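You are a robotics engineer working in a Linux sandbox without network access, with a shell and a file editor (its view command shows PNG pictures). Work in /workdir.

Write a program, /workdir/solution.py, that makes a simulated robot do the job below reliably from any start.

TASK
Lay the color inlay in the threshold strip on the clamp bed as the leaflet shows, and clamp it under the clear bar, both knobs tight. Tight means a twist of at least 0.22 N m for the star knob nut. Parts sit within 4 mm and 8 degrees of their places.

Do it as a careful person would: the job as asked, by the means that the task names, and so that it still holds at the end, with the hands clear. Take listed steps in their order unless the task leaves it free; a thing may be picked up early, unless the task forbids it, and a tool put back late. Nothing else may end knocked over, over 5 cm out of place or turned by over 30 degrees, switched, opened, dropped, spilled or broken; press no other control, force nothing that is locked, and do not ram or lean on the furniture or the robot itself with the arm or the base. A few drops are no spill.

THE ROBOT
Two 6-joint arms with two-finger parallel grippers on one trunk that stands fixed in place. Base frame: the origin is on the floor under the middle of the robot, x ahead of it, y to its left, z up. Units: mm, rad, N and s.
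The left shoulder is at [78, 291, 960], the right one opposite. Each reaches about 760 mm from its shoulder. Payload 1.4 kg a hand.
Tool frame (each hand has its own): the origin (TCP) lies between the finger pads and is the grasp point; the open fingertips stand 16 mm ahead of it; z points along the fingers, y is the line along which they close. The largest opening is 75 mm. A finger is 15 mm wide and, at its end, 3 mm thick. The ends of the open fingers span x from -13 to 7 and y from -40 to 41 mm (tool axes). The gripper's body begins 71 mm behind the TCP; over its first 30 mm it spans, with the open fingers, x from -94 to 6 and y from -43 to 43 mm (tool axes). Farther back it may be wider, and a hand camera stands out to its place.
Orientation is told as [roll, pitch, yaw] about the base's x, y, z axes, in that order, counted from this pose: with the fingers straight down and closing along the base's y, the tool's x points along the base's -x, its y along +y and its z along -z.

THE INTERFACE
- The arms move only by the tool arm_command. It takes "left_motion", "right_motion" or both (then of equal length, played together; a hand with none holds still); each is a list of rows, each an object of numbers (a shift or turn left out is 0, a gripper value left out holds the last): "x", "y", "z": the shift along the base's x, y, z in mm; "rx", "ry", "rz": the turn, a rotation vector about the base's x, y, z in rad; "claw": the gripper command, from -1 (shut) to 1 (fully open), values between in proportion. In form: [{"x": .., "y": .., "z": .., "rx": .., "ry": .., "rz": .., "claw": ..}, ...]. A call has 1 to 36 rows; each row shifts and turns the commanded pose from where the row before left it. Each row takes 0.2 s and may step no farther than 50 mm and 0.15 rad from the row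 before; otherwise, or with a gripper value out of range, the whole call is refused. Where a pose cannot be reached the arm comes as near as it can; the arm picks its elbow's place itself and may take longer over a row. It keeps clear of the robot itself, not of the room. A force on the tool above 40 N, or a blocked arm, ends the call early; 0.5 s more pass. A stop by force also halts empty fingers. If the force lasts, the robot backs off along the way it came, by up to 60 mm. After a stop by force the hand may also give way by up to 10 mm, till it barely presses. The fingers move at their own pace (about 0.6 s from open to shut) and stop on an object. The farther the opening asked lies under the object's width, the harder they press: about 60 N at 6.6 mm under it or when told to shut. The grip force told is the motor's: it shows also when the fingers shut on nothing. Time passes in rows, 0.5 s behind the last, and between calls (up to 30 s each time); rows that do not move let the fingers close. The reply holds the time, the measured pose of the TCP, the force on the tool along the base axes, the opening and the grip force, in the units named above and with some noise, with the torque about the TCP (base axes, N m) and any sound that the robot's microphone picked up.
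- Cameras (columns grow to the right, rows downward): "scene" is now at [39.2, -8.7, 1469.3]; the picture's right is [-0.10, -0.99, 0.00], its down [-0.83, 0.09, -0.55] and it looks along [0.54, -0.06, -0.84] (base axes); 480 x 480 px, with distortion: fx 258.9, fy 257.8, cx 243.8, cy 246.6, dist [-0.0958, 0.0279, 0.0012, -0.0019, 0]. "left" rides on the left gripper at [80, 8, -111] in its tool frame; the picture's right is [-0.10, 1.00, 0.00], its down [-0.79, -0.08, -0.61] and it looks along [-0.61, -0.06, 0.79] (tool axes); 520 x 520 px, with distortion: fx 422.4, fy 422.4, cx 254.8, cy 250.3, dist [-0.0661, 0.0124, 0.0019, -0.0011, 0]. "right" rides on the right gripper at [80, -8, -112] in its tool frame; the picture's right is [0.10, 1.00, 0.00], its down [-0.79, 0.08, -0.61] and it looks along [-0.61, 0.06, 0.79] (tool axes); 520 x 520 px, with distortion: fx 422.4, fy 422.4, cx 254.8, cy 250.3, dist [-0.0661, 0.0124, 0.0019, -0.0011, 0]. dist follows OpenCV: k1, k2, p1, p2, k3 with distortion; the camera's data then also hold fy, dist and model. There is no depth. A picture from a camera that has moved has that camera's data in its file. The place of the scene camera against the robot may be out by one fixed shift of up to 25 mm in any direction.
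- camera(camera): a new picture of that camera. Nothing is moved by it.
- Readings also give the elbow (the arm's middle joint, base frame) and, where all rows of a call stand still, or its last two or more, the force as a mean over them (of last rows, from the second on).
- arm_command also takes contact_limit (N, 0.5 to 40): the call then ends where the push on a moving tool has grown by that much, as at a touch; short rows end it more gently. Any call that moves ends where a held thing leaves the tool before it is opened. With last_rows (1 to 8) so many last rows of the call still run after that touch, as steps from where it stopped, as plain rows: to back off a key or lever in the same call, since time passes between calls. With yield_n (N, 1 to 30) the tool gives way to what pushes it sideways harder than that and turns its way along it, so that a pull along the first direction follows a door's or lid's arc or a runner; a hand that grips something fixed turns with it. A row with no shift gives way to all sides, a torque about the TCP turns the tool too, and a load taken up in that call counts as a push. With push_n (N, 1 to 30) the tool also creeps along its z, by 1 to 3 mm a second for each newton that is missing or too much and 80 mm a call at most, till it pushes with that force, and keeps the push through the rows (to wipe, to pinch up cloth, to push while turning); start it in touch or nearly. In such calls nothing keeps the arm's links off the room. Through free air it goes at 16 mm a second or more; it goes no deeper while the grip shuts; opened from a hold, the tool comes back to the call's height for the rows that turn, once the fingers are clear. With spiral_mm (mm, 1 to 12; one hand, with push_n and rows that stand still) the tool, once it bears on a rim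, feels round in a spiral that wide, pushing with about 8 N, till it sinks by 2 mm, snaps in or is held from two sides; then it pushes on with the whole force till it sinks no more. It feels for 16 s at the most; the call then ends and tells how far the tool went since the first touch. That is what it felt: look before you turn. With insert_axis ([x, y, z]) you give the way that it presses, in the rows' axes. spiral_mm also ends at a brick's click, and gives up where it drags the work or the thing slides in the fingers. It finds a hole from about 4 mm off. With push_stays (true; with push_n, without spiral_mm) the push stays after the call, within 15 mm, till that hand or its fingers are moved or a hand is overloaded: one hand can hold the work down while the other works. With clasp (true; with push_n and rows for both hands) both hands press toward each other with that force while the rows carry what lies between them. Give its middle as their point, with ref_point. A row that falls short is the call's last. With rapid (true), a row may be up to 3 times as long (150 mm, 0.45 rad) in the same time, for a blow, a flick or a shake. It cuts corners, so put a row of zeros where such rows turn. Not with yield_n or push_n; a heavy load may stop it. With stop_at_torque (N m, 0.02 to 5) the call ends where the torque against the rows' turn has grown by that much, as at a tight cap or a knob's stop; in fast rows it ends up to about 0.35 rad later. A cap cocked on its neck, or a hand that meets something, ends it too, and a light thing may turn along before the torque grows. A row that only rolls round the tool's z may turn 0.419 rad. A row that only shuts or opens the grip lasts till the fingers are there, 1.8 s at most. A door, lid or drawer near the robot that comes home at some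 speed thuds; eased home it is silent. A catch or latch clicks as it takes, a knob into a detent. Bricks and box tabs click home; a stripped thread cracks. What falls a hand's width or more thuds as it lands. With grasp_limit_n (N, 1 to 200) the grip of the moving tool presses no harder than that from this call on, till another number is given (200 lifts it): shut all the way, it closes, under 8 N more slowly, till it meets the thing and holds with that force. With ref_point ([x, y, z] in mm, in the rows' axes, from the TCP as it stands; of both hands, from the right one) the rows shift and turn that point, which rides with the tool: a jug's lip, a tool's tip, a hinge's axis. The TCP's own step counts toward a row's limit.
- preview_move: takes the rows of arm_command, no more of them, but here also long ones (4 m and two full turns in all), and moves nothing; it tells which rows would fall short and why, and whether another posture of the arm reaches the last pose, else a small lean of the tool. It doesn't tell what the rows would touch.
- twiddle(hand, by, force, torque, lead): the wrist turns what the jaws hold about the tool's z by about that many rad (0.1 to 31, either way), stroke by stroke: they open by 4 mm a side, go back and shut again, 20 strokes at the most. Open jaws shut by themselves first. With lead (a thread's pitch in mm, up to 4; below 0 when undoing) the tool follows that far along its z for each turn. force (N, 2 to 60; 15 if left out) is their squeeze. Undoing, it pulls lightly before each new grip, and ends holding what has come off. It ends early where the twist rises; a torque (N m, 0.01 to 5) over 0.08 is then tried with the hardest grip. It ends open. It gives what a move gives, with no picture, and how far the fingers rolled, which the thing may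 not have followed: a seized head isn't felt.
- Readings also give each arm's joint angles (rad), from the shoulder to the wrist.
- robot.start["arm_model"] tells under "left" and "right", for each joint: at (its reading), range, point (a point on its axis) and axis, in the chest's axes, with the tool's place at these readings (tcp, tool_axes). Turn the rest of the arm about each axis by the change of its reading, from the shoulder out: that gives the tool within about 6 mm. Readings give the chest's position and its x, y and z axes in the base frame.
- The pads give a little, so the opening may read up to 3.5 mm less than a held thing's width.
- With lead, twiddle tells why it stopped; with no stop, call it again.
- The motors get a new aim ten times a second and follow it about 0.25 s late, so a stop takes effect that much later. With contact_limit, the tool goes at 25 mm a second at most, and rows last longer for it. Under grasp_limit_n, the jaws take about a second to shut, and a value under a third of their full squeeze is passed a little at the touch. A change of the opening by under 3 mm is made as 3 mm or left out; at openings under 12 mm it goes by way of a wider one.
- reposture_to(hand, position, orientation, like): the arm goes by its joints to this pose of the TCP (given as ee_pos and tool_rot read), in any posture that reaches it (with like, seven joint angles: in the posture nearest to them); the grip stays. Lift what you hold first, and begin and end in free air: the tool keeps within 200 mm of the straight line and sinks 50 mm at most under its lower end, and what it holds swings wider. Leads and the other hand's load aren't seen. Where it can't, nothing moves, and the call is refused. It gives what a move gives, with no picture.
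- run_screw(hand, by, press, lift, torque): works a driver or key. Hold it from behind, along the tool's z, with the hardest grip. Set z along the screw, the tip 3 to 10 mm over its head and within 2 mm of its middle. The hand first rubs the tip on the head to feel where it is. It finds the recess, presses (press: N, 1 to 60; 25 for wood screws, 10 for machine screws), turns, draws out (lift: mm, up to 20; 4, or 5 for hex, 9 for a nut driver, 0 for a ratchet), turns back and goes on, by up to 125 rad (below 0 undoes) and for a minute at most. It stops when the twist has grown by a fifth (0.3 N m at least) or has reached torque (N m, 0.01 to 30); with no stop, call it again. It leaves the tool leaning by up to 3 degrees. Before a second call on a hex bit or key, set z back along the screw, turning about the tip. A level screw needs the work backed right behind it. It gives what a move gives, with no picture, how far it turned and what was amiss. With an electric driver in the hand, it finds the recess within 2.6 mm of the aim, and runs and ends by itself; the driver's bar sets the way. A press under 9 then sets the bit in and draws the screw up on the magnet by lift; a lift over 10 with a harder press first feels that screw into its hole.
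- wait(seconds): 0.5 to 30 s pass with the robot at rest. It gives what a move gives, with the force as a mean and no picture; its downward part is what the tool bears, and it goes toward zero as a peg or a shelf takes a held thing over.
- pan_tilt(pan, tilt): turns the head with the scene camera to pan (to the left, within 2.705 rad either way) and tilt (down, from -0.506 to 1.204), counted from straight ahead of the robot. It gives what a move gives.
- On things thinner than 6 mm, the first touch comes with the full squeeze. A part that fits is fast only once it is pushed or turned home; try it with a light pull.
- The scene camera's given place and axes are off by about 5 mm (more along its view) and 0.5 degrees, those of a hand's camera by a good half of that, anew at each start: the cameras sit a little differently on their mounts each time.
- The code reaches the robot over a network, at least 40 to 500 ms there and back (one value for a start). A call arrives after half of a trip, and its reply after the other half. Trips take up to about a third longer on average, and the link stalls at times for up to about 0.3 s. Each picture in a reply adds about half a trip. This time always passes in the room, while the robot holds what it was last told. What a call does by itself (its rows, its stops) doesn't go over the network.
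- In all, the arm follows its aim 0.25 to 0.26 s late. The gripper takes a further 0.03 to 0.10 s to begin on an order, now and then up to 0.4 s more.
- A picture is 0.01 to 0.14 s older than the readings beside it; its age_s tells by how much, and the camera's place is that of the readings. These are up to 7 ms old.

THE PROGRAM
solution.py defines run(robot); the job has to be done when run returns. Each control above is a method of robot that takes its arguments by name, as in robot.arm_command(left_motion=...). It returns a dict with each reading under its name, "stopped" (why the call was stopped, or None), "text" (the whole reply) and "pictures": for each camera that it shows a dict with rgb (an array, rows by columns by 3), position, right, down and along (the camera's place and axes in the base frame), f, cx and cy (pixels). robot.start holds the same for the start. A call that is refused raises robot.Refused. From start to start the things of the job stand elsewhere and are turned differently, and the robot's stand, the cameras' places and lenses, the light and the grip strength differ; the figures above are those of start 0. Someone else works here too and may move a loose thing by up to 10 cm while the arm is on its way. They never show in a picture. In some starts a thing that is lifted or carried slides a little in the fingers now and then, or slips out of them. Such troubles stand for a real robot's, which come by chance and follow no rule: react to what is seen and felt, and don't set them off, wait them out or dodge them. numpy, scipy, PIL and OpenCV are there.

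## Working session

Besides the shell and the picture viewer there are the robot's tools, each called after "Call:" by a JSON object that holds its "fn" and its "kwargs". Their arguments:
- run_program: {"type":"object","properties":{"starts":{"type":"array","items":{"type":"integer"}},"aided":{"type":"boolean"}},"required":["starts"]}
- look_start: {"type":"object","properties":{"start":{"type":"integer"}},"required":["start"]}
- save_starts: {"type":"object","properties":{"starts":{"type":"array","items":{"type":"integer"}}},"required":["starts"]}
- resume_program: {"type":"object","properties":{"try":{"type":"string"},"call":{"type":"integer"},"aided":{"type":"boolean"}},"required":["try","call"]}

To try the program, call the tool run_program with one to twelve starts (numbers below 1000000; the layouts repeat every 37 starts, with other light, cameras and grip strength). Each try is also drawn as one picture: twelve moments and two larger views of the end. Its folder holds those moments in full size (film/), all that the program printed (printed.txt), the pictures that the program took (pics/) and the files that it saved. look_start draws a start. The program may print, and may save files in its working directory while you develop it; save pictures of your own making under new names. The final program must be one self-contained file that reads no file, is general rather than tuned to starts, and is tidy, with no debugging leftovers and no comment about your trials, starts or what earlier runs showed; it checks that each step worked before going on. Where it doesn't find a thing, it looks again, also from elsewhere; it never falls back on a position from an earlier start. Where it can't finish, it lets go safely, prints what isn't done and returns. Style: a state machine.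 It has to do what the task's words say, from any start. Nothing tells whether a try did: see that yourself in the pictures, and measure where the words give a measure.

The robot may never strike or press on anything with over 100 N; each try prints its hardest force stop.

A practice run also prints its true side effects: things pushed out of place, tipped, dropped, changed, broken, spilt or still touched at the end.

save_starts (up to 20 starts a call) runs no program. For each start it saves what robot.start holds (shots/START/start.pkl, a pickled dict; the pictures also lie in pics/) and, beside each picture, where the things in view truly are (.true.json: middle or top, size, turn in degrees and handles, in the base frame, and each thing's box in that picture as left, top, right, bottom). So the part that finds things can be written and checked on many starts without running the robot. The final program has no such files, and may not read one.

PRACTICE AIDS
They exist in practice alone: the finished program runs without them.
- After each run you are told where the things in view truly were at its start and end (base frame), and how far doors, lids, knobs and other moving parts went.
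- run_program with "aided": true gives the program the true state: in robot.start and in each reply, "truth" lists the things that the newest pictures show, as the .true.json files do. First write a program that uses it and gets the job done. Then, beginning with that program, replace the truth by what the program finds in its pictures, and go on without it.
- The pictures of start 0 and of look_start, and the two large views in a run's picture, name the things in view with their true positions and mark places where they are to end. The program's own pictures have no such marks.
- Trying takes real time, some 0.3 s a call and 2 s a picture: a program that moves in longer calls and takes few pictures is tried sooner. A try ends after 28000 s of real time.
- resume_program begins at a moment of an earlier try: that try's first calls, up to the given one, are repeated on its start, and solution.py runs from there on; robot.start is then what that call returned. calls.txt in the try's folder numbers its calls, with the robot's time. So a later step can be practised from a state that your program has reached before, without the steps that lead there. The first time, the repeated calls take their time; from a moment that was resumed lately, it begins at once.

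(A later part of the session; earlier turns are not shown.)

```bash
cd /workdir && cat src/70_plan.py src/82_clasp.py
```

```text
# ----------------------------------------------------------------- planning grips

LEANS = degrees(-54, 48, 6)
FINGER_PROFILE = np.array([(x, 0, z) for z in np.arange(FINGER_LENGTH, -20, -1.0)
                           for x in np.arange(6, np.interp(z, (-36, 12.4, 17), (-51, -7.5, -6.5)) - 0.1, -0.5)])
STROKE, HOVER = math.radians(120), 20.0
STAGE = [np.array((x, y, 0.0)) for x in (-122, -145, -98) for y in range(-180, 181, 45)]

Grips = collections.namedtuple("Grips", "T opening cost fit_to_lay swung")
Plan = collections.namedtuple("Plan", "cost arm T opening swung")


def raised(T, height):
    """A hand's pose backed off square to its closing axis."""
    return shifted(T, height * unit(UP - T[..., :3, 1] * T[..., 2:3, 1]))


def finger_end(lean):
    """The middle of what a leaning finger covers with its last 7 mm, at the height of its lowest point."""
    points = FINGER_PROFILE @ attitude(0, lean).T
    bottom = points[:, 2].min()
    covered = points[points[:, 2] < bottom + 7, 0]
    return (covered.min() + covered.max()) / 2, 0, bottom


FINGER_ENDS = np.array([finger_end(lean) for lean in LEANS])


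def posture_cost(arm, poses, margin=0.08):
    """Least for postures with the elbow bent, the wrist off its stops and a good view; infinite out of reach."""
    q, reachable = arm.model.joints(poses, margin)
    near_stop = np.maximum(0.25 - np.minimum(q - JOINT_LOW, JOINT_HIGH - q), 0).sum(axis=-1)
    cost = 3 * np.maximum(1.05 - q[..., 2], 0) + 15 * np.maximum(0.85 - q[..., 2], 0) + 2 * np.maximum(q[..., 2] - 2.4, 0) + 3 * near_stop
    grazing = np.maximum(0.7 + poses[..., 2, :3] @ unit(15 * UP - arm.mount[:3, 3]), 0)
    return np.where(reachable, cost + 4 * grazing + 2 * (1 + poses[..., 2, 2]), np.inf)


def grips(thing):
    """Hand poses that close on the thing where it lies, flush with its sides or askew, so that it swings flush."""
    kind, found = thing.kind, []
    cloud = apply(thing.T, kind.rim[::2])

    def widths(levels):
        local = apply(inverse(levels), cloud)
        return 2 * np.where(abs(local[..., 0]) < 18, abs(local[..., 1]), 0).max(axis=1)

    for jaw in kind.jaws:
        x, y, z = thing.T[:3, :3] @ jaw.axis
        flip, lean, skew, slant, shift, depth = grid((1, -1), range(len(LEANS)), np.radians(jaw.skews),
                                                     np.radians((0, 10, -10, 20, -20)), jaw.shifts, (-1.5, 0.2, 3))
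        roll = flip * np.arcsin(np.clip(z, -1, 1)) + slant
        bite = jaw.half_height + depth - 17 * abs(np.sin(slant))
        keep = (abs(roll) < 0.85) & (bite > 3) & ((skew == 0) & (slant == 0) | (shift == 0) | kind.long)
        flip, lean, skew, slant, shift, depth, roll, bite = (a[keep] for a in (flip, lean, skew, slant, shift, depth, roll, bite))
        yaw = np.arctan2(-flip * x, flip * y)
        level = pose(apply(thing.T, jaw.centre + np.outer(shift, (1, 0, 0))), rot_z(yaw + skew) @ rot_x(roll))
        T = level @ pose(-FINGER_ENDS[lean] - np.outer(depth, UP), attitude(0, LEANS[lean]))
        width = in_batches(widths, level, 500)
        cost = 3 * abs(skew) + 4 * abs(slant) + 0.3 * abs(np.minimum(bite, 9.5) - 6.25) + (not jaw.fit_to_lay)
        cost += abs(shift) / 50 + (shift / 70) ** 4
        fit_to_lay = jaw.fit_to_lay & (abs(slant) < 0.2) & ((skew == 0) | kind.long)
        swung = level @ inverse(pose(level[:, :3, 3], rot_z(yaw) @ rot_x(roll - slant))) @ thing.T
        found.append((T, np.minimum(width + 12, FULL_OPENING), cost, fit_to_lay, swung))
    return Grips(*(np.concatenate(column) for column in zip(*found)))


def hand_room(arm, poses, openings, obstacles):
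    """The least distance of the hand from the obstacles, for each pose and its opening."""
    room, openings = np.zeros(len(poses)), np.broadcast_to(np.ceil(np.divide(openings, 3)) * 3, len(poses))
    for opening in np.unique(openings):
        room[openings == opening] = clearance(poses[openings == opening], hand_points(arm, opening), obstacles)
    return room


def room_cost(room, least=0.8):
    return np.where(room > least, 0.5 * np.maximum(2.5 - room, 0), np.inf)


def worst_within(cost, steps):
    """For costs round a circle, along the first axis: the greatest on the way clockwise from each."""
    return np.max([np.roll(cost, k, axis=0) for k in range(steps + 1)], axis=0)


def cheapest(cost, count):
    order = np.argsort(cost)[:count]
    return order[np.isfinite(cost[order])]


class Planner:
    """Chooses hands and grips that bring a thing to its goal, by way of the board's front if need be."""

    def __init__(self, bench, thing, goal):
        self.bench, self.thing, self.kind, self.goal = bench, thing, thing.kind, goal
        self.goals = goal @ pose(R=rot_z(np.arange(0, math.tau - 0.1, math.radians(15) if self.kind is KNOB else self.kind.period)))
        self.tried, self.onward = [], None

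    def laying(self, arm, in_hand):
        """For each pose of the thing in the hand: the cost of laying it down at the goal, and which goal that is.

        A grip that is only planned has to leave some spare for how it will really turn out.
        """
        poses, spare = self.goals[:, None] @ inverse(in_hand), float(arm.held is None)
        cost = posture_cost(arm, poses, 0.04 + 0.06 * spare)
        if self.kind is KNOB:
            cost = np.minimum(worst_within(cost, 8), worst_within(cost, 5) + 2.5)
        cost[~arm.model.joints(shifted(poses, 45 * UP), 0.02 + 0.05 * spare)[1]] = np.inf
        cost[:, abs(inverse(in_hand)[:, 0, 3]) > 100 - 8 * spare] = np.inf
        if self.kind in PIECES:
            cost[:, apply(inverse(in_hand), [HEEL])[:, 0, 2] < 7 + 3 * spare] = np.inf
        width = 2 * abs(apply(in_hand[0], self.kind.rim)[:, 1]).max() if self.kind is KNOB else 2 * self.kind.corners[:, 1].max()
        neighbours = [thing for thing in self.bench.inlaid() if thing is not self.thing and self.kind in PIECES]
        can = np.isfinite(cost)
        if can.any():
            obstacles = self.bench.obstacles([self.thing, *neighbours])
            cost[can] += room_cost(hand_room(arm, poses[can], min(width, 40 if self.kind is KNOB else 99) + 6, obstacles), spare - 1)
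        if neighbours and can.any():
            bodies = [(thing.kind.solids[0], thing.T) for thing in neighbours]
            cost[can] += 0.8 * np.clip(0.5 - clearance(poses[can], finger_points(PIECE_WIDTH - 4), bodies), 0, 2.5)
            cost[can] += room_cost(hand_room(arm, poses[can], PIECE_WIDTH + 6, bodies))
        return cost.min(axis=0), self.goals[cost.argmin(axis=0)]

    def stage_places(self):
        """Free places at the board's front, and the cost of going on from each at each heading."""
        yaws = degrees(0, 345, 15)
        poses = pose(np.array(STAGE)[:, None], rot_z(yaws))
        room = clearance(poses, self.kind.surface + 2 * UP, self.bench.bodies([self.thing]) + [(BED, np.eye(4))])
        cost = np.where(room > 14, np.maximum(45 - room, 0) / 15, np.inf)
        cost[off_board(apply(poses, self.kind.corners)).max(axis=-1) > -3] = np.inf
        if self.onward is None:
            upright = Thing(self.kind)
            upright.T = np.eye(4)
            options, self.onward = grips(upright), np.full(cost.shape, 8.0)
            use = options.fit_to_lay & (options.T[:, 2, 2] < -0.8) & (options.cost < 1.2)
            for arm in self.bench.arms:
                laying = self.laying(arm, inverse(options.T[use]) @ options.swung[use])[0] + options.cost[use]
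                for k in cheapest(laying, 24):
                    self.onward = np.minimum(self.onward, laying[k] + posture_cost(arm, poses @ options.T[use][k]))
        return cost + self.onward

    def staging(self, arm, in_hand):
        """For each pose of the thing in the hand: the cost of putting it down at the front, and the hand's pose for that."""
        places = self.stage_places()
        attitudes = attitude(*grid(degrees(-180, 165, 15), degrees(-42, 42, 14), degrees(-45, 45, 15)))
        best_cost, best_pose = np.full(len(in_hand), np.inf), np.zeros_like(in_hand)
        R = attitudes[:, None] @ in_hand[:, :3, :3]
        tip = np.arccos(np.clip(R[..., 2, 2], -1, 1))
        righting = rot_exp(unit(np.cross(R[..., 2], UP)) * np.where(tip < 0.2, tip, 0)[..., None])
        R, hand = righting @ R, righting @ attitudes[:, None]
        tip = np.where(tip < 0.2, 0, tip)
        turn = np.rint(np.degrees(np.arctan2(R[..., 1, 0] - R[..., 0, 1], R[..., 0, 0] + R[..., 1, 1])) / 15).astype(int) % 24
        grip = (R @ (inverse(in_hand)[:, :3, 3] - self.kind.middle)[..., None])[..., 0]
        grip[..., 2] -= lowest(R, self.kind.corners - self.kind.middle)
        fall = np.maximum(1.5 - grip[..., 2] - lowest(hand, finger_points(40)), 0)
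        grip[..., 2] += fall
        own = 4 * tip + 6 * logistic(10 * (tip - 0.85)) + 0.3 * fall
        for place in cheapest(places.min(axis=1), 6):
            reach = posture_cost(arm, pose(STAGE[place] + 15 * UP, attitudes))
            cost = own + reach[:, None] + places[place][turn]
            for _ in range(3):
                k, n = cost.argmin(axis=0), np.arange(len(in_hand))
                poses = pose(STAGE[place] + grip[k, n], hand[k, n])
                total = cost[k, n] - np.where(np.isfinite(cost[k, n]), reach[k], 0) + posture_cost(arm, poses)
                total += room_cost(hand_room(arm, poses, 45, self.bench.obstacles([self.thing])), 0.2)
                better = total < best_cost
                best_cost[better], best_pose[better] = total[better], poses[better]
                cost[k, n] = np.inf
        return best_cost, best_pose

    def swing_cost(self, swung):
        """A long thing that swings in the grip may brush the bed's side or the leaflet's foot, but nothing loose."""
        cost = np.where(clearance(swung, self.kind.surface, self.bench.bodies([self.thing])) > 3, 0, np.inf)
        for solid, most in ((BED_SIDES, 8), (LEAFLET, 30)):
            depth = np.maximum(-clearance(swung, self.kind.rim, [(solid, np.eye(4))]), 0)
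            cost += np.where(depth < most, depth / 5, np.inf)
        return np.where(abs(swung - self.thing.T).max(axis=(1, 2)) < 0.01, 0, cost)

    def pick(self, hovering=None):
        """The best grip on the thing where it lies, or None; a hand that hovers over it is preferred."""
        options, plans, candidates = grips(self.thing), [], []
        obstacles, in_hand = self.bench.obstacles([self.thing]), inverse(options.T) @ options.swung
        for arm in self.bench.arms:
            margin = 0.03 if arm is hovering else 0.08
            cost = options.cost + posture_cost(arm, options.T, margin)
            cost[~arm.model.joints(raised(options.T, 45), margin / 2)[1]] = np.inf
            if hovering:
                cost += np.minimum(np.linalg.norm(offset(options.T, arm.tool)[:, 3:], axis=1), 1) if arm is hovering else 1
            for tried in self.tried:
                cost += 2.0 * (np.linalg.norm(offset(options.T, tried) * (0.03, 0.03, 0.03, 1, 1, 1), axis=1) < 0.4)
            some = cheapest(cost, 700)
            if len(some):
                cost[some] += room_cost(hand_room(arm, options.T[some], options.opening[some], obstacles))
                if self.kind.long:
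                    cost[some] += self.swing_cost(options.swung[some])
                some = some[cheapest(cost[some], 700)]
                candidates.append((arm, some, cost))
                direct = some[options.fit_to_lay[some]][:250]
                if len(direct):
                    total = cost[direct] + self.laying(arm, in_hand[direct])[0]
                    plans.append((total.min(), arm, direct[total.argmin()]))
        if min([plan[0] for plan in plans], default=np.inf) > 4:
            for arm, some, cost in candidates:
                some = some[:: 1 + len(some) // 90]
                if len(some):
                    total = 2.5 + cost[some] + self.staging(arm, in_hand[some])[0]
                    plans.append((total.min(), arm, some[total.argmin()]))
        cost, arm, k = min(plans, key=lambda plan: plan[0], default=(np.inf, None, None))
        return Plan(cost, arm, options.T[k], options.opening[k], options.swung[k]) if np.isfinite(cost) else None


# ----------------------------------------------------------------- the bar behind the bed

def leftward(bar):
    """The bar's pose with its x to the left, so that its y points toward the robot."""
    return bar.T if bar.T[1, 0] > 0 else bar.T @ HALF_TURN


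def find_again(bench, bar, arms):
    """Makes sure with the hands' cameras that the bar is where it was, and measures it anew."""
    T = refit_slab([bench.look(arm) for arm in arms], BAR, bar.T, bench.covers([bar]), 14, 0.45)
    bar.forget()
    if T is None:
        raise Setback("the bar is not where it was")
    bar.T = T


class Tow:
    """One stroke of shut fingers that brings the bar to where it is easier to take.

    Hooked over its far edge, they draw it near and in line with the bed. Once it is, they push it
    by its end toward the middle between the arms. At its near end they merely swivel it, which is
    done only if it is needed to get any grip at all.
    """

    HOOK = 12.0

    def __init__(self, bench, bar, needed):
        self.bench, self.bar, self.cost, self.start = bench, bar, np.inf, leftward(bar)
        self.hooks = (-120, -90) * bool(needed) + (-45, 0, 40, 80, 120)
        yaws, rolls = degrees(-180, 165, 15), degrees(0, 70, 5)
        R = attitude(yaws[:, None], 0.0, rolls)
        for (first, last, force, extra), arm in itertools.product(self.strokes(), bench.arms):
            ends = [pose(point - FINGER_LENGTH * R[..., 2], R) for point in (first, last)]
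            costs = [posture_cost(arm, poses) + 3 * rolls for poses in ends]
            for cost, poses, obstacles in zip(costs, ends, (bench.obstacles(), bench.obstacles([bar]))):
                if (can := np.isfinite(cost)).any():
                    cost[can] += room_cost(hand_room(arm, shifted(poses[can], 3 * UP), 0, obstacles))
            total = costs[0].min(axis=1) + costs[1].min(axis=1) + extra
            if total.min() < self.cost:
                yaw, self.cost, self.arm, self.force = total.argmin(), total.min(), arm, force
                self.first, self.last = (poses[yaw, cost[yaw].argmin()] for poses, cost in zip(ends, costs))
        log("tow", self.cost, *([self.arm.name, describe(self.first), self.first[:3, 3], describe(self.last), self.last[:3, 3]] if np.isfinite(self.cost) else []))  #dbg

    def strokes(self):
        """Where the fingertips might start and end, with which force, and how much less that would be worth.

        Strokes that tip the bar over the board's edge are kept short, lest its raised end ride up on the bed.
        """
        T, (length, width, height) = self.start, BAR_SIZE
        left, right = apply(T, np.outer((1, -1), (length / 2, 0, 0)))[:, 0]
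        on_table = T[2, 3] < TABLE + 2
        line = BOARD_HIGH[0] + width / 2 if on_table else np.clip(min(left, right), 80, 112)
        if max(left, right) > line + 25:
            for along in self.hooks:
                first = apply(T, (along * np.sign(left - right), -width / 2 - self.HOOK, height - 1))
                last = np.array([line + width / 2 + self.HOOK, first[1], TABLE * on_table + height - 1])
                if first[0] > BOARD_HIGH[0] + width / 2 and not on_table:
                    last[0] = max(last[0], first[0] - max(min(left, right) - 80, 20))
                if first[0] > last[0] + 12:
                    yield first, last, -2.5 * UP, 5 * (along <= 0) + abs(along - 70) / 60
            return
        aside = np.mean([apply(arm.model.base, shoulder(arm.side))[1] for arm in self.bench.arms]) - T[1, 3]
        slides = np.sign(aside) * np.arange(10, min(abs(aside), 150), 10)
        room = clearance(T @ pose(np.outer(slides, (1, 0, 0))), BAR.surface, self.bench.bodies([self.bar])) if len(slides) else []
        for slide in slides[np.cumprod(np.greater(room, 5)) > 0][3:][::-3]:
            first = apply(T, (-np.sign(slide) * (length / 2 + 14), 0, 6))
            yield first, first + (slide + 7 * np.sign(slide)) * T[:3, 0], -0.3 * UP, -abs(slide) / 20

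    def draw(self):
        bench, arm, bar = self.bench, self.arm, self.bar
        bench.use(arm)
        bench.travel(arm, raised(self.first, 60), FULL_OPENING)
        find_again(bench, bar, [arm])
        first = shifted(self.first, bar.T[:3, 3] - self.start[:3, 3])
        arm.set_opening(0, 30)
        arm.settle(shifted(first, 12 * UP), 1.5)
        arm.press(first, self.force)
        bar.forget()
        shares = np.r_[0, eased(max(8, int(distance(self.last, first)[0] / 4)))]
        arm.follow(nudged(first, np.outer(shares, offset(self.last, first))), self.force, 2)
        log("  towed", show(offset(arm.tool, self.last)))  #dbg
        arm.move(shifted(self.last, 50 * UP), 8)


class Clasp:
    """Brings the bar to the board's front, pressed end to end between the shut fingers of both hands.

    It serves where the bar lies too far off for one hand to close across it. The hands lean out to
    get there and may come more upright on the way back, so that the bar lands on an edge and settles.
    """

    FORCE, GAP, HIGH = 7.0, 9.0, STUD_TOP + 32

    def __init__(self, bench, planner):
        self.bench, self.bar = bench, planner.thing
        self.roll = math.atan2(*leftward(self.bar)[2, 1:3])
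        self.cost, options = np.inf, [self.holds_at_rest(arm) for arm in bench.arms]
        places = planner.stage_places()[:, 6] + abs(np.array(STAGE)[:, 1] - self.bar.middle[1] / 2) / 90
        for place, roll in itertools.product(cheapest(places, 7), np.minimum(self.roll + degrees(0, 36, 12), 0.85)):
            landing = pose(STAGE[place] + (6 + 15 * abs(math.sin(roll))) * UP, rot_y(roll) @ rot_z(math.pi / 2)) @ pose(-BAR.middle)
            costs = [cost + self.cost_along(arm, self.way(landing)[3:], holds, -1) for arm, (holds, cost) in zip(bench.arms, options)]
            cost = max(cost.min() for cost in costs) + 2 * abs(roll) + places[place] - places.min()
            if cost < self.cost:
                self.cost, self.landing = cost, landing
                self.holds = [holds[cost.argmin()] for (holds, _), cost in zip(options, costs)]
        log("clasp", self.cost, *([self.landing[:3, 3], np.degrees(tilt(self.landing)), [describe(h) for h in self.holds]] if np.isfinite(self.cost) else []))  #dbg

    def way(self, landing):
        """The bar's poses: at rest, just lifted, high up, over the bed, high in front, landed."""
        start = leftward(self.bar)
        level = pose(start[:3, 3], rot_z(heading(start)) @ rot_x(self.roll))
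        high, front = (shifted(T, (self.HIGH - T[2, 3]) * UP) for T in (level, landing))
        return np.array([start, shifted(start, 25 * UP), high, nudged(high, offset(front, high) / 2), front, landing])

    def cost_along(self, arm, way, holds, low):
        """For each hold: the worst posture on the way, and how cramped it is at the way's low pose."""
        poses = way[:, None] @ holds
        cost = posture_cost(arm, poses).max(axis=0)
        if (can := np.isfinite(cost)).any():
            for gap in (0, self.GAP):
                cost[can] += room_cost(hand_room(arm, poses[low, can] @ pose((-gap, 0, 0)), 0, self.bench.obstacles([self.bar]))) / 4
        return cost

    def holds_at_rest(self, arm):
        """Poses, in the bar's frame, at which a hand lays its fingers' edges flat against its end; and their costs."""
        R = attitude(0.0, 0.0, degrees(-65, 65, 2.5))
        tips = apply(pose(R=R), finger_points(0.0))
        bottom = tips[..., 2].min(axis=1)
        touch = tips[..., 2] < bottom[:, None] + BAR_SIZE[2] - 2
        at = [BAR_SIZE[0] / 2 - tips[..., 0].min(axis=1), -(tips[..., 1] * touch).sum(axis=1) / touch.sum(axis=1), 2 - bottom]
        holds = pose(R=rot_z(math.pi * (arm.side > 0))) @ pose(np.stack(at, axis=1), R)
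        return holds, self.cost_along(arm, self.way(np.eye(4))[:3], holds, 0)

    def beside(self, T, hold, height):
        return raised(T @ hold @ pose((-self.GAP, 0, 0)), height)

    def lead(self, start, end, forces=(FORCE, FORCE), gaps=(0, 0)):
        """Leads both hands with the bar from one pose to another, while their force and their gap to its ends change.

        Returns the bar's middle, and whether the hands are as far apart as the bar is long.
        """
        shares = np.r_[0, eased(max(10, int(distance(end, start)[0] / 9)))]
        poses = nudged(start, np.outer(shares, offset(end, start)))
        force, gap = between(*np.transpose([forces, gaps]), shares).T
        parts = {}
        for arm, hold in zip(self.bench.arms, self.holds):
            inward = arm.side * poses[:, :3, 0]
            parts[arm] = arm.way_along(shifted(poses @ hold, -gap[:, None] * inward), force[:, None] * inward)
        play(parts, 2)
        left, right = (apply(arm.tool @ inverse(hold), BAR.middle) for arm, hold in zip(self.bench.arms, self.holds))
        log("  clasp", *[show(offset(arm.tool, end @ hold)) for arm, hold in zip(self.bench.arms, self.holds)])  #dbg
        return (left + right) / 2, (left - right) @ end[:3, 0] > -3 * self.FORCE

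    def carry(self):
        bench, bar = self.bench, self.bar
        for arm, hold in zip(bench.arms, self.holds):
            bench.travel(arm, self.beside(leftward(bar), hold, 60), FULL_OPENING)
        find_again(bench, bar, bench.arms)
        for arm, hold in zip(bench.arms, self.holds):
            arm.set_opening(0, 30)
            arm.settle(self.beside(leftward(bar), hold, 22), 2.0)
            arm.press(self.beside(leftward(bar), hold, 0))
        find_again(bench, bar, bench.arms)
        way = self.way(self.landing)
        bar.forget()
        self.lead(way[0], way[0], (0, self.FORCE), (self.GAP, 0))
        for start, end in zip(way, way[1:]):
            bar.last_place, held = self.lead(start, end)
            [peek(bench, arm) for arm in bench.arms[:1]]  #dbg
            if not held:
                break
        self.lead(end, end, (self.FORCE, 0), (0, self.GAP))
        for arm, hold in zip(bench.arms, self.holds):
            arm.move(self.beside(end, hold, 50), 8, FULL_OPENING)
        if not held:
            raise Setback("the bar slipped from between the hands")
```

```bash
cd /workdir && cat src/80_work.py
```

```text
# ----------------------------------------------------------------- handling

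STRIP_PLACE = shifted(ACROSS, BED_TOP * UP)
BAR_PLACE = shifted(STRIP_PLACE, (GROOVE_FLOOR + PIECE_HEIGHT) * UP)


def screwed(T, angle):
    """A knob's pose after turning it down its thread by an angle, or by each of several."""
    return T @ pose(np.multiply.outer(angle, -UP * PITCH / math.tau), rot_z(-angle))


def inward_of(seat):
    """The way from a seat toward the middle of the groove, in the strip's frame."""
    return -np.sign(seat[0, 3]) * np.eye(3)[0]


def flush(kind, in_hand):
    """The pose in the hand that a thing takes if the pads square it up."""
    jaw = max(kind.jaws, key=lambda jaw: abs(in_hand[1, :3] @ jaw.axis))
    axis = in_hand[:3, :3] @ jaw.axis
    grip = apply(inverse(in_hand), 12 * UP) * (1, 0, 1) if kind.long else jaw.centre
    R = rot_exp(np.cross(axis, (0, np.sign(axis[1]), 0))) @ in_hand[:3, :3]
    return pose(apply(in_hand, grip) * (1, 0, 1) - R @ grip, R)


class Worker:
    """The single acts of the job: taking a thing, putting it down, laying it in its place."""

    def __init__(self, bench):
        self.bench = bench
        self.strip = bench.all_of(STRIP)[0]

    def place_of(self, kind, place):
        if kind is KNOB:
            return pose((0, STUD_PLACE * (1 - 2 * place), STUD_TOP))
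        return self.strip.T @ kind.seats[place] if kind in PIECES else STRIP_PLACE if kind is STRIP else BAR_PLACE

    def remeasure(self, thing, view):
        """Fits a resting thing anew in a picture; it is forgotten if it is not there."""
        self.bench.notice(view, thing)
        if thing.kind.long:
            T = refit_slab([view], thing.kind, thing.T, self.bench.covers([thing]), 14, 0.6)
            thing.forget()
            thing.T = T

    def grasp(self, planner):
        """Looks closely at the thing and closes a hand on it. Returns the plan that was followed."""
        bench, thing, looked = self.bench, planner.thing, None
        for _ in range(4):
            plan = planner.pick(looked)
            if plan is None:
                raise Setback(f"no grip on the {thing.kind.name} is in reach")
            arm = plan.arm
            log("plan", thing.kind.name, arm.name, plan.cost, describe(plan.T), plan.T[:3, 3], plan.opening)  #dbg
            if looked is arm and np.all(np.less(distance(raised(plan.T, 45), arm.tool), (30, 0.35))):
                break
            bench.use(arm)
            bench.travel(arm, raised(plan.T, 45), FULL_OPENING)
            self.remeasure(thing, bench.look(arm))
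            if thing.T is None:
                raise Setback(f"the {thing.kind.name} is not where it was")
            looked = arm
        planner.tried.append(plan.T)
        arm.move(raised(plan.T, 17), 10, plan.opening)
        arm.settle(raised(plan.T, 11), 1.5)
        if np.linalg.norm(arm.press(plan.T, step=4)[:3]) > 1.3:
            arm.press(plan.T)
        arm.relax()
        if offset(arm.tool, plan.T)[2] > 2:
            arm.press(shifted(plan.T, -UP))
        log("  at grip", show(offset(arm.tool, plan.T)))  #dbg
        arm.set_opening(0, thing.kind.force)
        log("  closed", arm.opening, show(offset(arm.tool, plan.T)))  #dbg
        if not max(6, plan.opening - (50 if thing.kind.long else 28)) < arm.opening < plan.opening - 3:
            self.release(arm, plan.opening)
            raise Setback(f"the grip on the {thing.kind.name} missed")
        return plan

    def take(self, planner):
        """Grips and lifts the thing. Returns the arm that holds it."""
        bench, thing, plan = self.bench, planner.thing, self.grasp(planner)
        arm, unswung = plan.arm, inverse(plan.arm.tool) @ thing.T
        arm.held, arm.in_hand = thing, inverse(arm.tool) @ plan.swung
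        if thing.kind.long:
            arm.lag.load_changed()
        arm.move(shifted(arm.tool, (36 if thing.kind.long else 30) * UP))
        self.fit_held(arm, [bench.look(arm)], [unswung, flush(thing.kind, arm.in_hand)], 0.25 if thing.kind is BAR else 0.45)
        return arm

    def fit_held(self, arm, views, others=(), least_share=0.45):
        """Measures how the held thing sits in the hand, starting from how it last did and from some other poses."""
        thing, kind, starts = arm.held, arm.held.kind, [arm.in_hand, *others]
        turn = 0.02 if kind.long else 2.5 / kind.radius
        doubt = in_axes(arm.tool[:3, :3], spread(2.5, 1.5, 2, turn / 3, turn / 2, turn / 2))
        fit = best_fit(views, kind, arm.tool @ np.array(starts), doubt, self.bench.covers([thing]), 10)
        if fit.share < 0.7 and not kind.long:
            x, z, dip = grid((0, -4, 4), (0, 4), np.radians((0, -12, 12, -25, 25)))
            slid = pose(np.c_[x, 0 * x, z + 12], rot_y(dip)) @ pose(-12 * UP) @ arm.in_hand
            fit = best_fit(views, kind, [fit.T, *arm.tool @ slid], doubt, self.bench.covers([thing]), 6)
        log("  held", fit.share, fit.count, "moved", show(offset(inverse(arm.tool) @ fit.T, arm.in_hand)), "opening", arm.opening)  #dbg
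        if arm.opening < 6 or fit.share < least_share:
            raise Setback(f"the {kind.name} does not sit in the hand as it should")
        thing.T, arm.in_hand = fit.T, inverse(arm.tool) @ fit.T

    def release(self, arm, opening=None, rise=40):
        """Opens the fingers a little and draws the hand up."""
        self.bench.carry(arm)
        if arm.held and arm.held.kind.long:
            arm.lag.unload()
        arm.relax()
        arm.set_opening(arm.opening + 11 if opening is None else opening)
        arm.held = None
        arm.move(raised(arm.tool, rise), 8)
        arm.play([], 3, FULL_OPENING)

    def back_off(self, arm):
        """Draws a hand up from where it was stopped; what it has lost is forgotten, and what is stuck is let go."""
        arm.play([], 2)
        self.bench.carry(arm)
        if arm.held and arm.opening < 6:
            arm.held.forget()
            arm.held = None
            arm.lag.unload()
        T = arm.tool
        if not arm.held:
            if T[2, 3] < STUD_TOP + 40:
                self.release(arm)
        elif arm.model.joints(shifted(T, 25 * UP))[1] and arm.press(shifted(T, 25 * UP))[2] < -14:
            arm.press(T)
            self.release(arm)

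    def put_aside(self, arm, planner):
        """Puts the held thing down at the board's front, as upright as the hand can turn it.

        A long thing that touches down with one end is pressed on, so that it swivels level in the grip.
        """
        bench, thing = self.bench, arm.held
        cost, poses = planner.staging(arm, arm.in_hand[None])
        if not np.isfinite(cost[0]):
            raise Setback(f"there is no place to put the {thing.kind.name} down")
        log("stage", cost[0], describe(poses[0]), poses[0][:3, 3], np.degrees(tilt(poses[0] @ arm.in_hand)))  #dbg
        bench.travel(arm, shifted(poses[0], 25 * UP))
        bench.look(arm)
        arm.move(shifted(poses[0], 10 * UP))
        arm.press(shifted(poses[0], -UP), -0.5 * UP)
        flat = shifted(poses[0], (6 - apply(poses[0], finger_points(arm.opening))[:, 2].min()) * UP)
        if thing.kind.long and flat[2, 3] < poses[0][2, 3] - 10 and arm.model.joints(flat, 0.02)[1]:
            arm.press(flat, step=5)
            arm.in_hand = inverse(flat) @ pose(thing.T[:3, 3] * (1, 1, 0), rot_z(heading(thing.T)))
        self.release(arm)
        self.remeasure(thing, bench.look(arm))

    def hand_at(self, arm, T, height=0.0):
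        return shifted(T, np.multiply.outer(height, UP)) @ inverse(arm.in_hand)

    def post_observer(self, arm, point):
        """Brings the other hand to where its camera sees a point near the busy one. Returns the hands that look."""
        bench, other = self.bench, self.bench.other(arm)
        T = bench.vantage(other, point, 220, None, 0.6, arm)
        if T is None:
            return [arm]
        bench.travel(other, T, FULL_OPENING)
        return [arm, other]

    def lay_slab(self, arm, goal, clear):
        """Brings the strip or the bar over its pins or studs, lines it up under both cameras and lowers it."""
        bench, thing = self.bench, arm.held
        bench.travel(arm, self.hand_at(arm, goal, STUD_TOP + 12 - goal[2, 3]))
        ends = np.outer((1, -1), (thing.kind.size[0] / 2 - 18, 0, 0))
        lookers = self.post_observer(arm, np.array([0, arm.side * ends[0, 0], goal[2, 3] + clear + 15]))
        slid = [arm.in_hand @ pose((slide, 0, 0)) for slide in range(-72, 73, 8)]
        dipped = [arm.in_hand @ inverse(grip) @ pose(R=rot_y(dip)) @ grip for dip in np.radians((-9, -6, -3, 3, 6, 9))
                  for grip in [pose(-inverse(arm.in_hand)[:3, 3] * (1, 0, 0))]]
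        self.fit_held(arm, [bench.look(looker) for looker in lookers], [*slid, *dipped, flush(thing.kind, arm.in_hand)])

        def height():
            bench.carry(arm)
            log("  ends", apply(inverse(goal) @ thing.T, ends).ravel())  #dbg
            return apply(thing.T, ends)[:, 2].max() - goal[2, 3]

        turns = np.linspace(0, 2 * math.tau, 20)
        rattle = np.c_[np.c_[np.cos(turns), np.sin(turns)] * 1.5 * np.sin(turns / 4)[:, None] ** 2, np.full(20, -2.0)]
        for aside in [(0, 0), (0, 0), (0, 0), (0, 2), (0, -2), (2, 0), (-2, 0)]:
            aim = shifted(goal, (*aside, 0))
            arm.move(self.hand_at(arm, aim, clear + 6))
            self.fit_held(arm, [bench.look(looker) for looker in lookers])
            log("  over", show(offset(thing.T, goal)))  #dbg
            arm.settle(self.hand_at(arm, aim, clear + 3), 0.6)
            arm.press(self.hand_at(arm, aim, clear - 7), -UP)
            if height() < clear - 3:
                arm.follow(self.hand_at(arm, aim, np.maximum(np.linspace(clear - 7, 7 - clear, 20), 0)), rattle, 2)
                self.fit_held(arm, [bench.look(looker) for looker in lookers])
                if height() < max(3, clear - 7):
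                    self.release(arm)
                    thing.T = STRIP_PLACE if thing is self.strip else goal
                    return
        raise Setback(f"the {thing.kind.name} does not go down in its place")

    def bar_is_seated(self, bar):
        """Looks at both ends of the bar: whether it lies round its studs and flat on the pieces."""
        bench, ends = self.bench, np.outer((1, -1), (STUD_PLACE, 0, 0))
        views = [bench.look_at(bench.nearest_arm(end), end, 220, None, 0.6) for end in apply(BAR_PLACE, ends)]
        starts = [BAR_PLACE @ pose((a + b) / 2 * UP, rot_y((b - a) / (2 * STUD_PLACE)))
                  for a, b in itertools.product((0, 6, 12, 19), repeat=2)]
        fit = best_fit([view for view in views if view], BAR, starts, spread(2, 2, 2, 0.015, 0.01, 0.01), bench.covers([bar]), 8)
        off = abs(apply(fit.T, ends) - apply(BAR_PLACE, ends)).max()
        log("  bar", fit.share, fit.count, (apply(fit.T, ends) - apply(BAR_PLACE, ends)).ravel())  #dbg
        bar.T = fit.T if off > 3 else BAR_PLACE
        return fit.share > 0.45 and off < 3

    def start_knob(self, arm, goal):
        """Sets a knob on its stud and gives it one stroke, till a light pull shows that the thread has it."""
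        bench, knob = self.bench, arm.held
        bench.travel(arm, self.hand_at(arm, goal, HOVER))
        for aside in [(0, 0), (0, 0), (2.5, 0), (-2.5, 0), (0, 2.5), (0, -2.5)]:
            aim = shifted(goal, (*aside, 0))
            arm.move(self.hand_at(arm, aim, 9))
            self.fit_held(arm, [bench.look(arm)])
            arm.settle(self.hand_at(arm, aim, 3))
            if arm.press(self.hand_at(arm, aim, -1), -2 * UP)[2] > 5:
                raise Setback("something is in the way of the knob")
            turns = np.linspace(0, STROKE, 25)
            turns = turns[:16] if goal[1, 3] < 0 and not hasattr(self, "once") and not setattr(self, "once", 1) else turns  #dbg
            turns = turns[np.cumprod(arm.model.joints(self.hand_at(arm, screwed(aim, turns)), 0.02)[1] | (turns < 0.5)) > 0]
            arm.follow(self.hand_at(arm, screwed(aim, turns), -1), -2 * UP)
            T = arm.tool
            if arm.press(T, 3 * UP)[2] < 4:
                arm.press(T)
                self.release(arm, rise=HOVER)
                knob.T = screwed(goal, turns[-1])
                return
            arm.follow(self.hand_at(arm, aim @ pose(R=rot_z(-turns[::-1])), 9))
        raise Setback("the knob does not take its thread")

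    def knob_is_on(self, view, knob):
        """Whether the knob that was let go shows upright on its stud; if it does, its turn is taken from the picture."""
        fit = best_fit([view], KNOB, screwed(knob.T, np.radians((0, -15, 15))), spread(1, 1, 1, 0.01, 0.01, 0.2),
                       self.bench.covers([knob]), 6)
        log("  knob", fit.share, fit.count, show(offset(fit.T, knob.T)))  #dbg
        if fit.share < 0.4:
            return False
        knob.T = screwed(knob.T, -offset(fit.T, knob.T)[5])
        return True

    def fit_inlay(self, view):
        """Fits the strip and the pieces in it as one body, so that they agree with this picture."""
        bench, parts = self.bench, [self.strip] + self.bench.inlaid()
        outlines = [(part.seat, thing_outline(part.kind, part.T, bench.covers([part]))) for part in parts]

        def outline(view, eye, reach):
            for M, own in outlines:
                for points, tangents, out, likeness in own(view, apply(inverse(M), eye), reach):
                    yield apply(M, points), tangents @ M[:3, :3].T, out @ M[:3, :3].T, likeness

        starts = [(self.strip.T, narrowing(8)), *((shifted(STRIP_PLACE, (0, y, 0)), (4, 2, 2)) for y in (-1.5, 0, 1.5))]
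        doubt = spread(0.7, 0.7, 0.3, 0.002, 0.002, 0.005)
        fit = max((fit_edges([view], T, outline, doubt, reaches, STRIP_PLACE) for T, reaches in starts), key=lambda fit: fit.count)
        log("  inlay", fit.share, fit.count, show(offset(fit.T, STRIP_PLACE)))  #dbg
        if fit.share > 0.5:
            for part in parts:
                part.T = fit.T @ part.seat
        return fit

    def lay_piece(self, arm, goal):
        """Sets a piece into the groove by feel, and lets go once a picture shows it between the walls.

        It comes down tipped, a little aside and inward of its seat, so that its near edge is sure to
        enter. That edge is drawn against its wall, the piece is levelled and slid out to its neighbour.
        Where the fingers lean so far that their heels straddle the inlay, those are kept over its middle.
        """
        bench, piece, kind = self.bench, arm.held, arm.held.kind
        seat = inverse(self.strip.T) @ goal
        inward, slides = inward_of(seat), np.arange(-2, 12, 0.25)
        ends = [(solid, self.strip.T) for solid in STRIP.solids[3:]]
        ends += [(laid.kind.solids[0], self.strip.T @ shifted(laid.seat, laid.gap * inward_of(laid.seat))) for laid in bench.inlaid()]
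        room = clearance(self.strip.T @ shifted(seat, np.outer(slides, inward)), kind.rim, ends)
        gap, home, snug = slides[np.minimum(room, 4).argmax()], slides[(room > 0).argmax()], room.max() < 4
        near_side, heel = -np.sign(goal[0, 1]), apply(inverse(arm.in_hand), HEEL)
        outward, to_wall = -self.strip.T[:3, :3] @ inward, near_side * goal[:3, 1]
        swivel = -1 / heel[0] if heel[2] < PIECE_HEIGHT + 6 else 0.0

        def hand(height, aside, slide, tip=math.radians(4.5)):
            across = -near_side * aside
            T = pose((kind.slant * across, across, height), rot_z(swivel * across) @ rot_x(-near_side * tip))
            return self.hand_at(arm, self.strip.T @ shifted(seat, slide * inward) @ T)

        log("  gap", gap, home, room.max(), heel)  #dbg
        bench.travel(arm, hand(40, 2.5, gap))
        for aside, along in ((2.5, 0), (2.5, 0), (1.5, 1), (3.5, -1), (1.0, 1.8), (2.5, -1.8), (2.0, 0)):
            arm.move(hand(18, aside, gap + along))
            view = bench.look(arm)
            self.fit_inlay(view)
            self.fit_held(arm, [view])
            arm.settle(hand(16, aside, gap + along), 0.8 if snug else 1.5)
            if not snug:
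                arm.settle(hand(7, aside, gap + along), 1.0)
            if arm.press(hand(1, aside, gap + along), -1.0 * UP)[2] > 5:
                continue
            arm.press(hand(1.2, -0.5, gap + along), 1.6 * to_wall - 0.7 * UP)
            arm.press(hand(0, -0.5, gap + along, 0), 0.8 * to_wall - 1.8 * UP)
            for push in (1.6, 2.8):
                arm.press(hand(0, 0, gap if snug else home, 0), push * outward * (not snug) - 0.7 * UP)
                arm.relax()
                self.fit_inlay(bench.look(arm))
                off = apply(inverse(self.strip.T), piece.T[:3, 3]) - seat[:3, 3]
                log("  set", off @ inward, off)  #dbg
                if snug or off @ inward < 1.6 or abs(off[1]) > 1.5:
                    break
            if abs(off[1]) < 1.5 and off[2] < 4 and -3 < off @ inward < gap + 2:
                return self.release(arm)
        raise Setback(f"the {kind.name} does not go into the groove")

    def slide_inward(self, piece, slide):
        """Slides a laid piece a little way toward the middle of the groove."""
        arm, way = self.grasp(Planner(self.bench, piece, piece.T)).arm, inward_of(piece.seat)
        inward, start = self.strip.T[:3, :3] @ way, arm.tool
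        for force in (0.0, 0.3, 0.6, 1.0):
            short = -arm.press(shifted(start, slide * inward), force * inward + 0.2 * UP)[:3] @ inward
            if short < 0.7:
                break
        piece.seat = shifted(piece.seat, (slide - short) * way)
        piece.T = self.strip.T @ piece.seat
        self.release(arm)

    def shows_seated(self, piece, view):
        """Whether a piece looks more like lying in its seat than like riding on a rim."""
        inward, covers, fits = inward_of(piece.seat), self.bench.covers([piece]), []
        for asides, doubt in (((0,), spread(0.5, 2, 0.15, 0.003, 0.003, 0.02)),
                              ((-8, -5, -2, 2, 5, 8), spread(1.5, 2, 0.15, 0.003, 0.003, 0.04))):
            starts = [shifted(piece.seat, slide * inward) @ pose((0, aside, 1.5 * bool(aside)), rot_x(0.1 * np.sign(aside)))
                      for slide in (0, 2.5, 5) for aside in asides]
            fits.append(best_fit([view], piece.kind, self.strip.T @ np.array(starts), doubt, covers, 6))
        seated, riding = fits
        astray = abs(apply(inverse(self.strip.T), riding.T[:3, 3])[1]) > 2 and riding.share > seated.share + 0.15
        piece.gap = (seated.T[:3, 3] - piece.T[:3, 3]) @ self.strip.T[:3, :3] @ inward
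        log("  lies", seated.share, seated.count, "riding", riding.share, riding.count, astray, "slide", piece.gap)  #dbg
        return seated.share > 0.6 and not astray and piece.gap > -1.8

    def piece_is_seated(self, piece, view):
        """Whether the piece shows in its seat in this picture, or else in one from another side."""
        if self.shows_seated(piece, view):
            return True
        arm = self.bench.nearest_arm(piece.middle)
        for yaw, slant in ((0.0, 0.4), (1.3 * arm.side, 0.1)):
            view = self.bench.look_at(arm, piece.middle, 190, yaw, slant)
            if view and self.fit_inlay(view) and self.shows_seated(piece, view):
                return True
        return False
```

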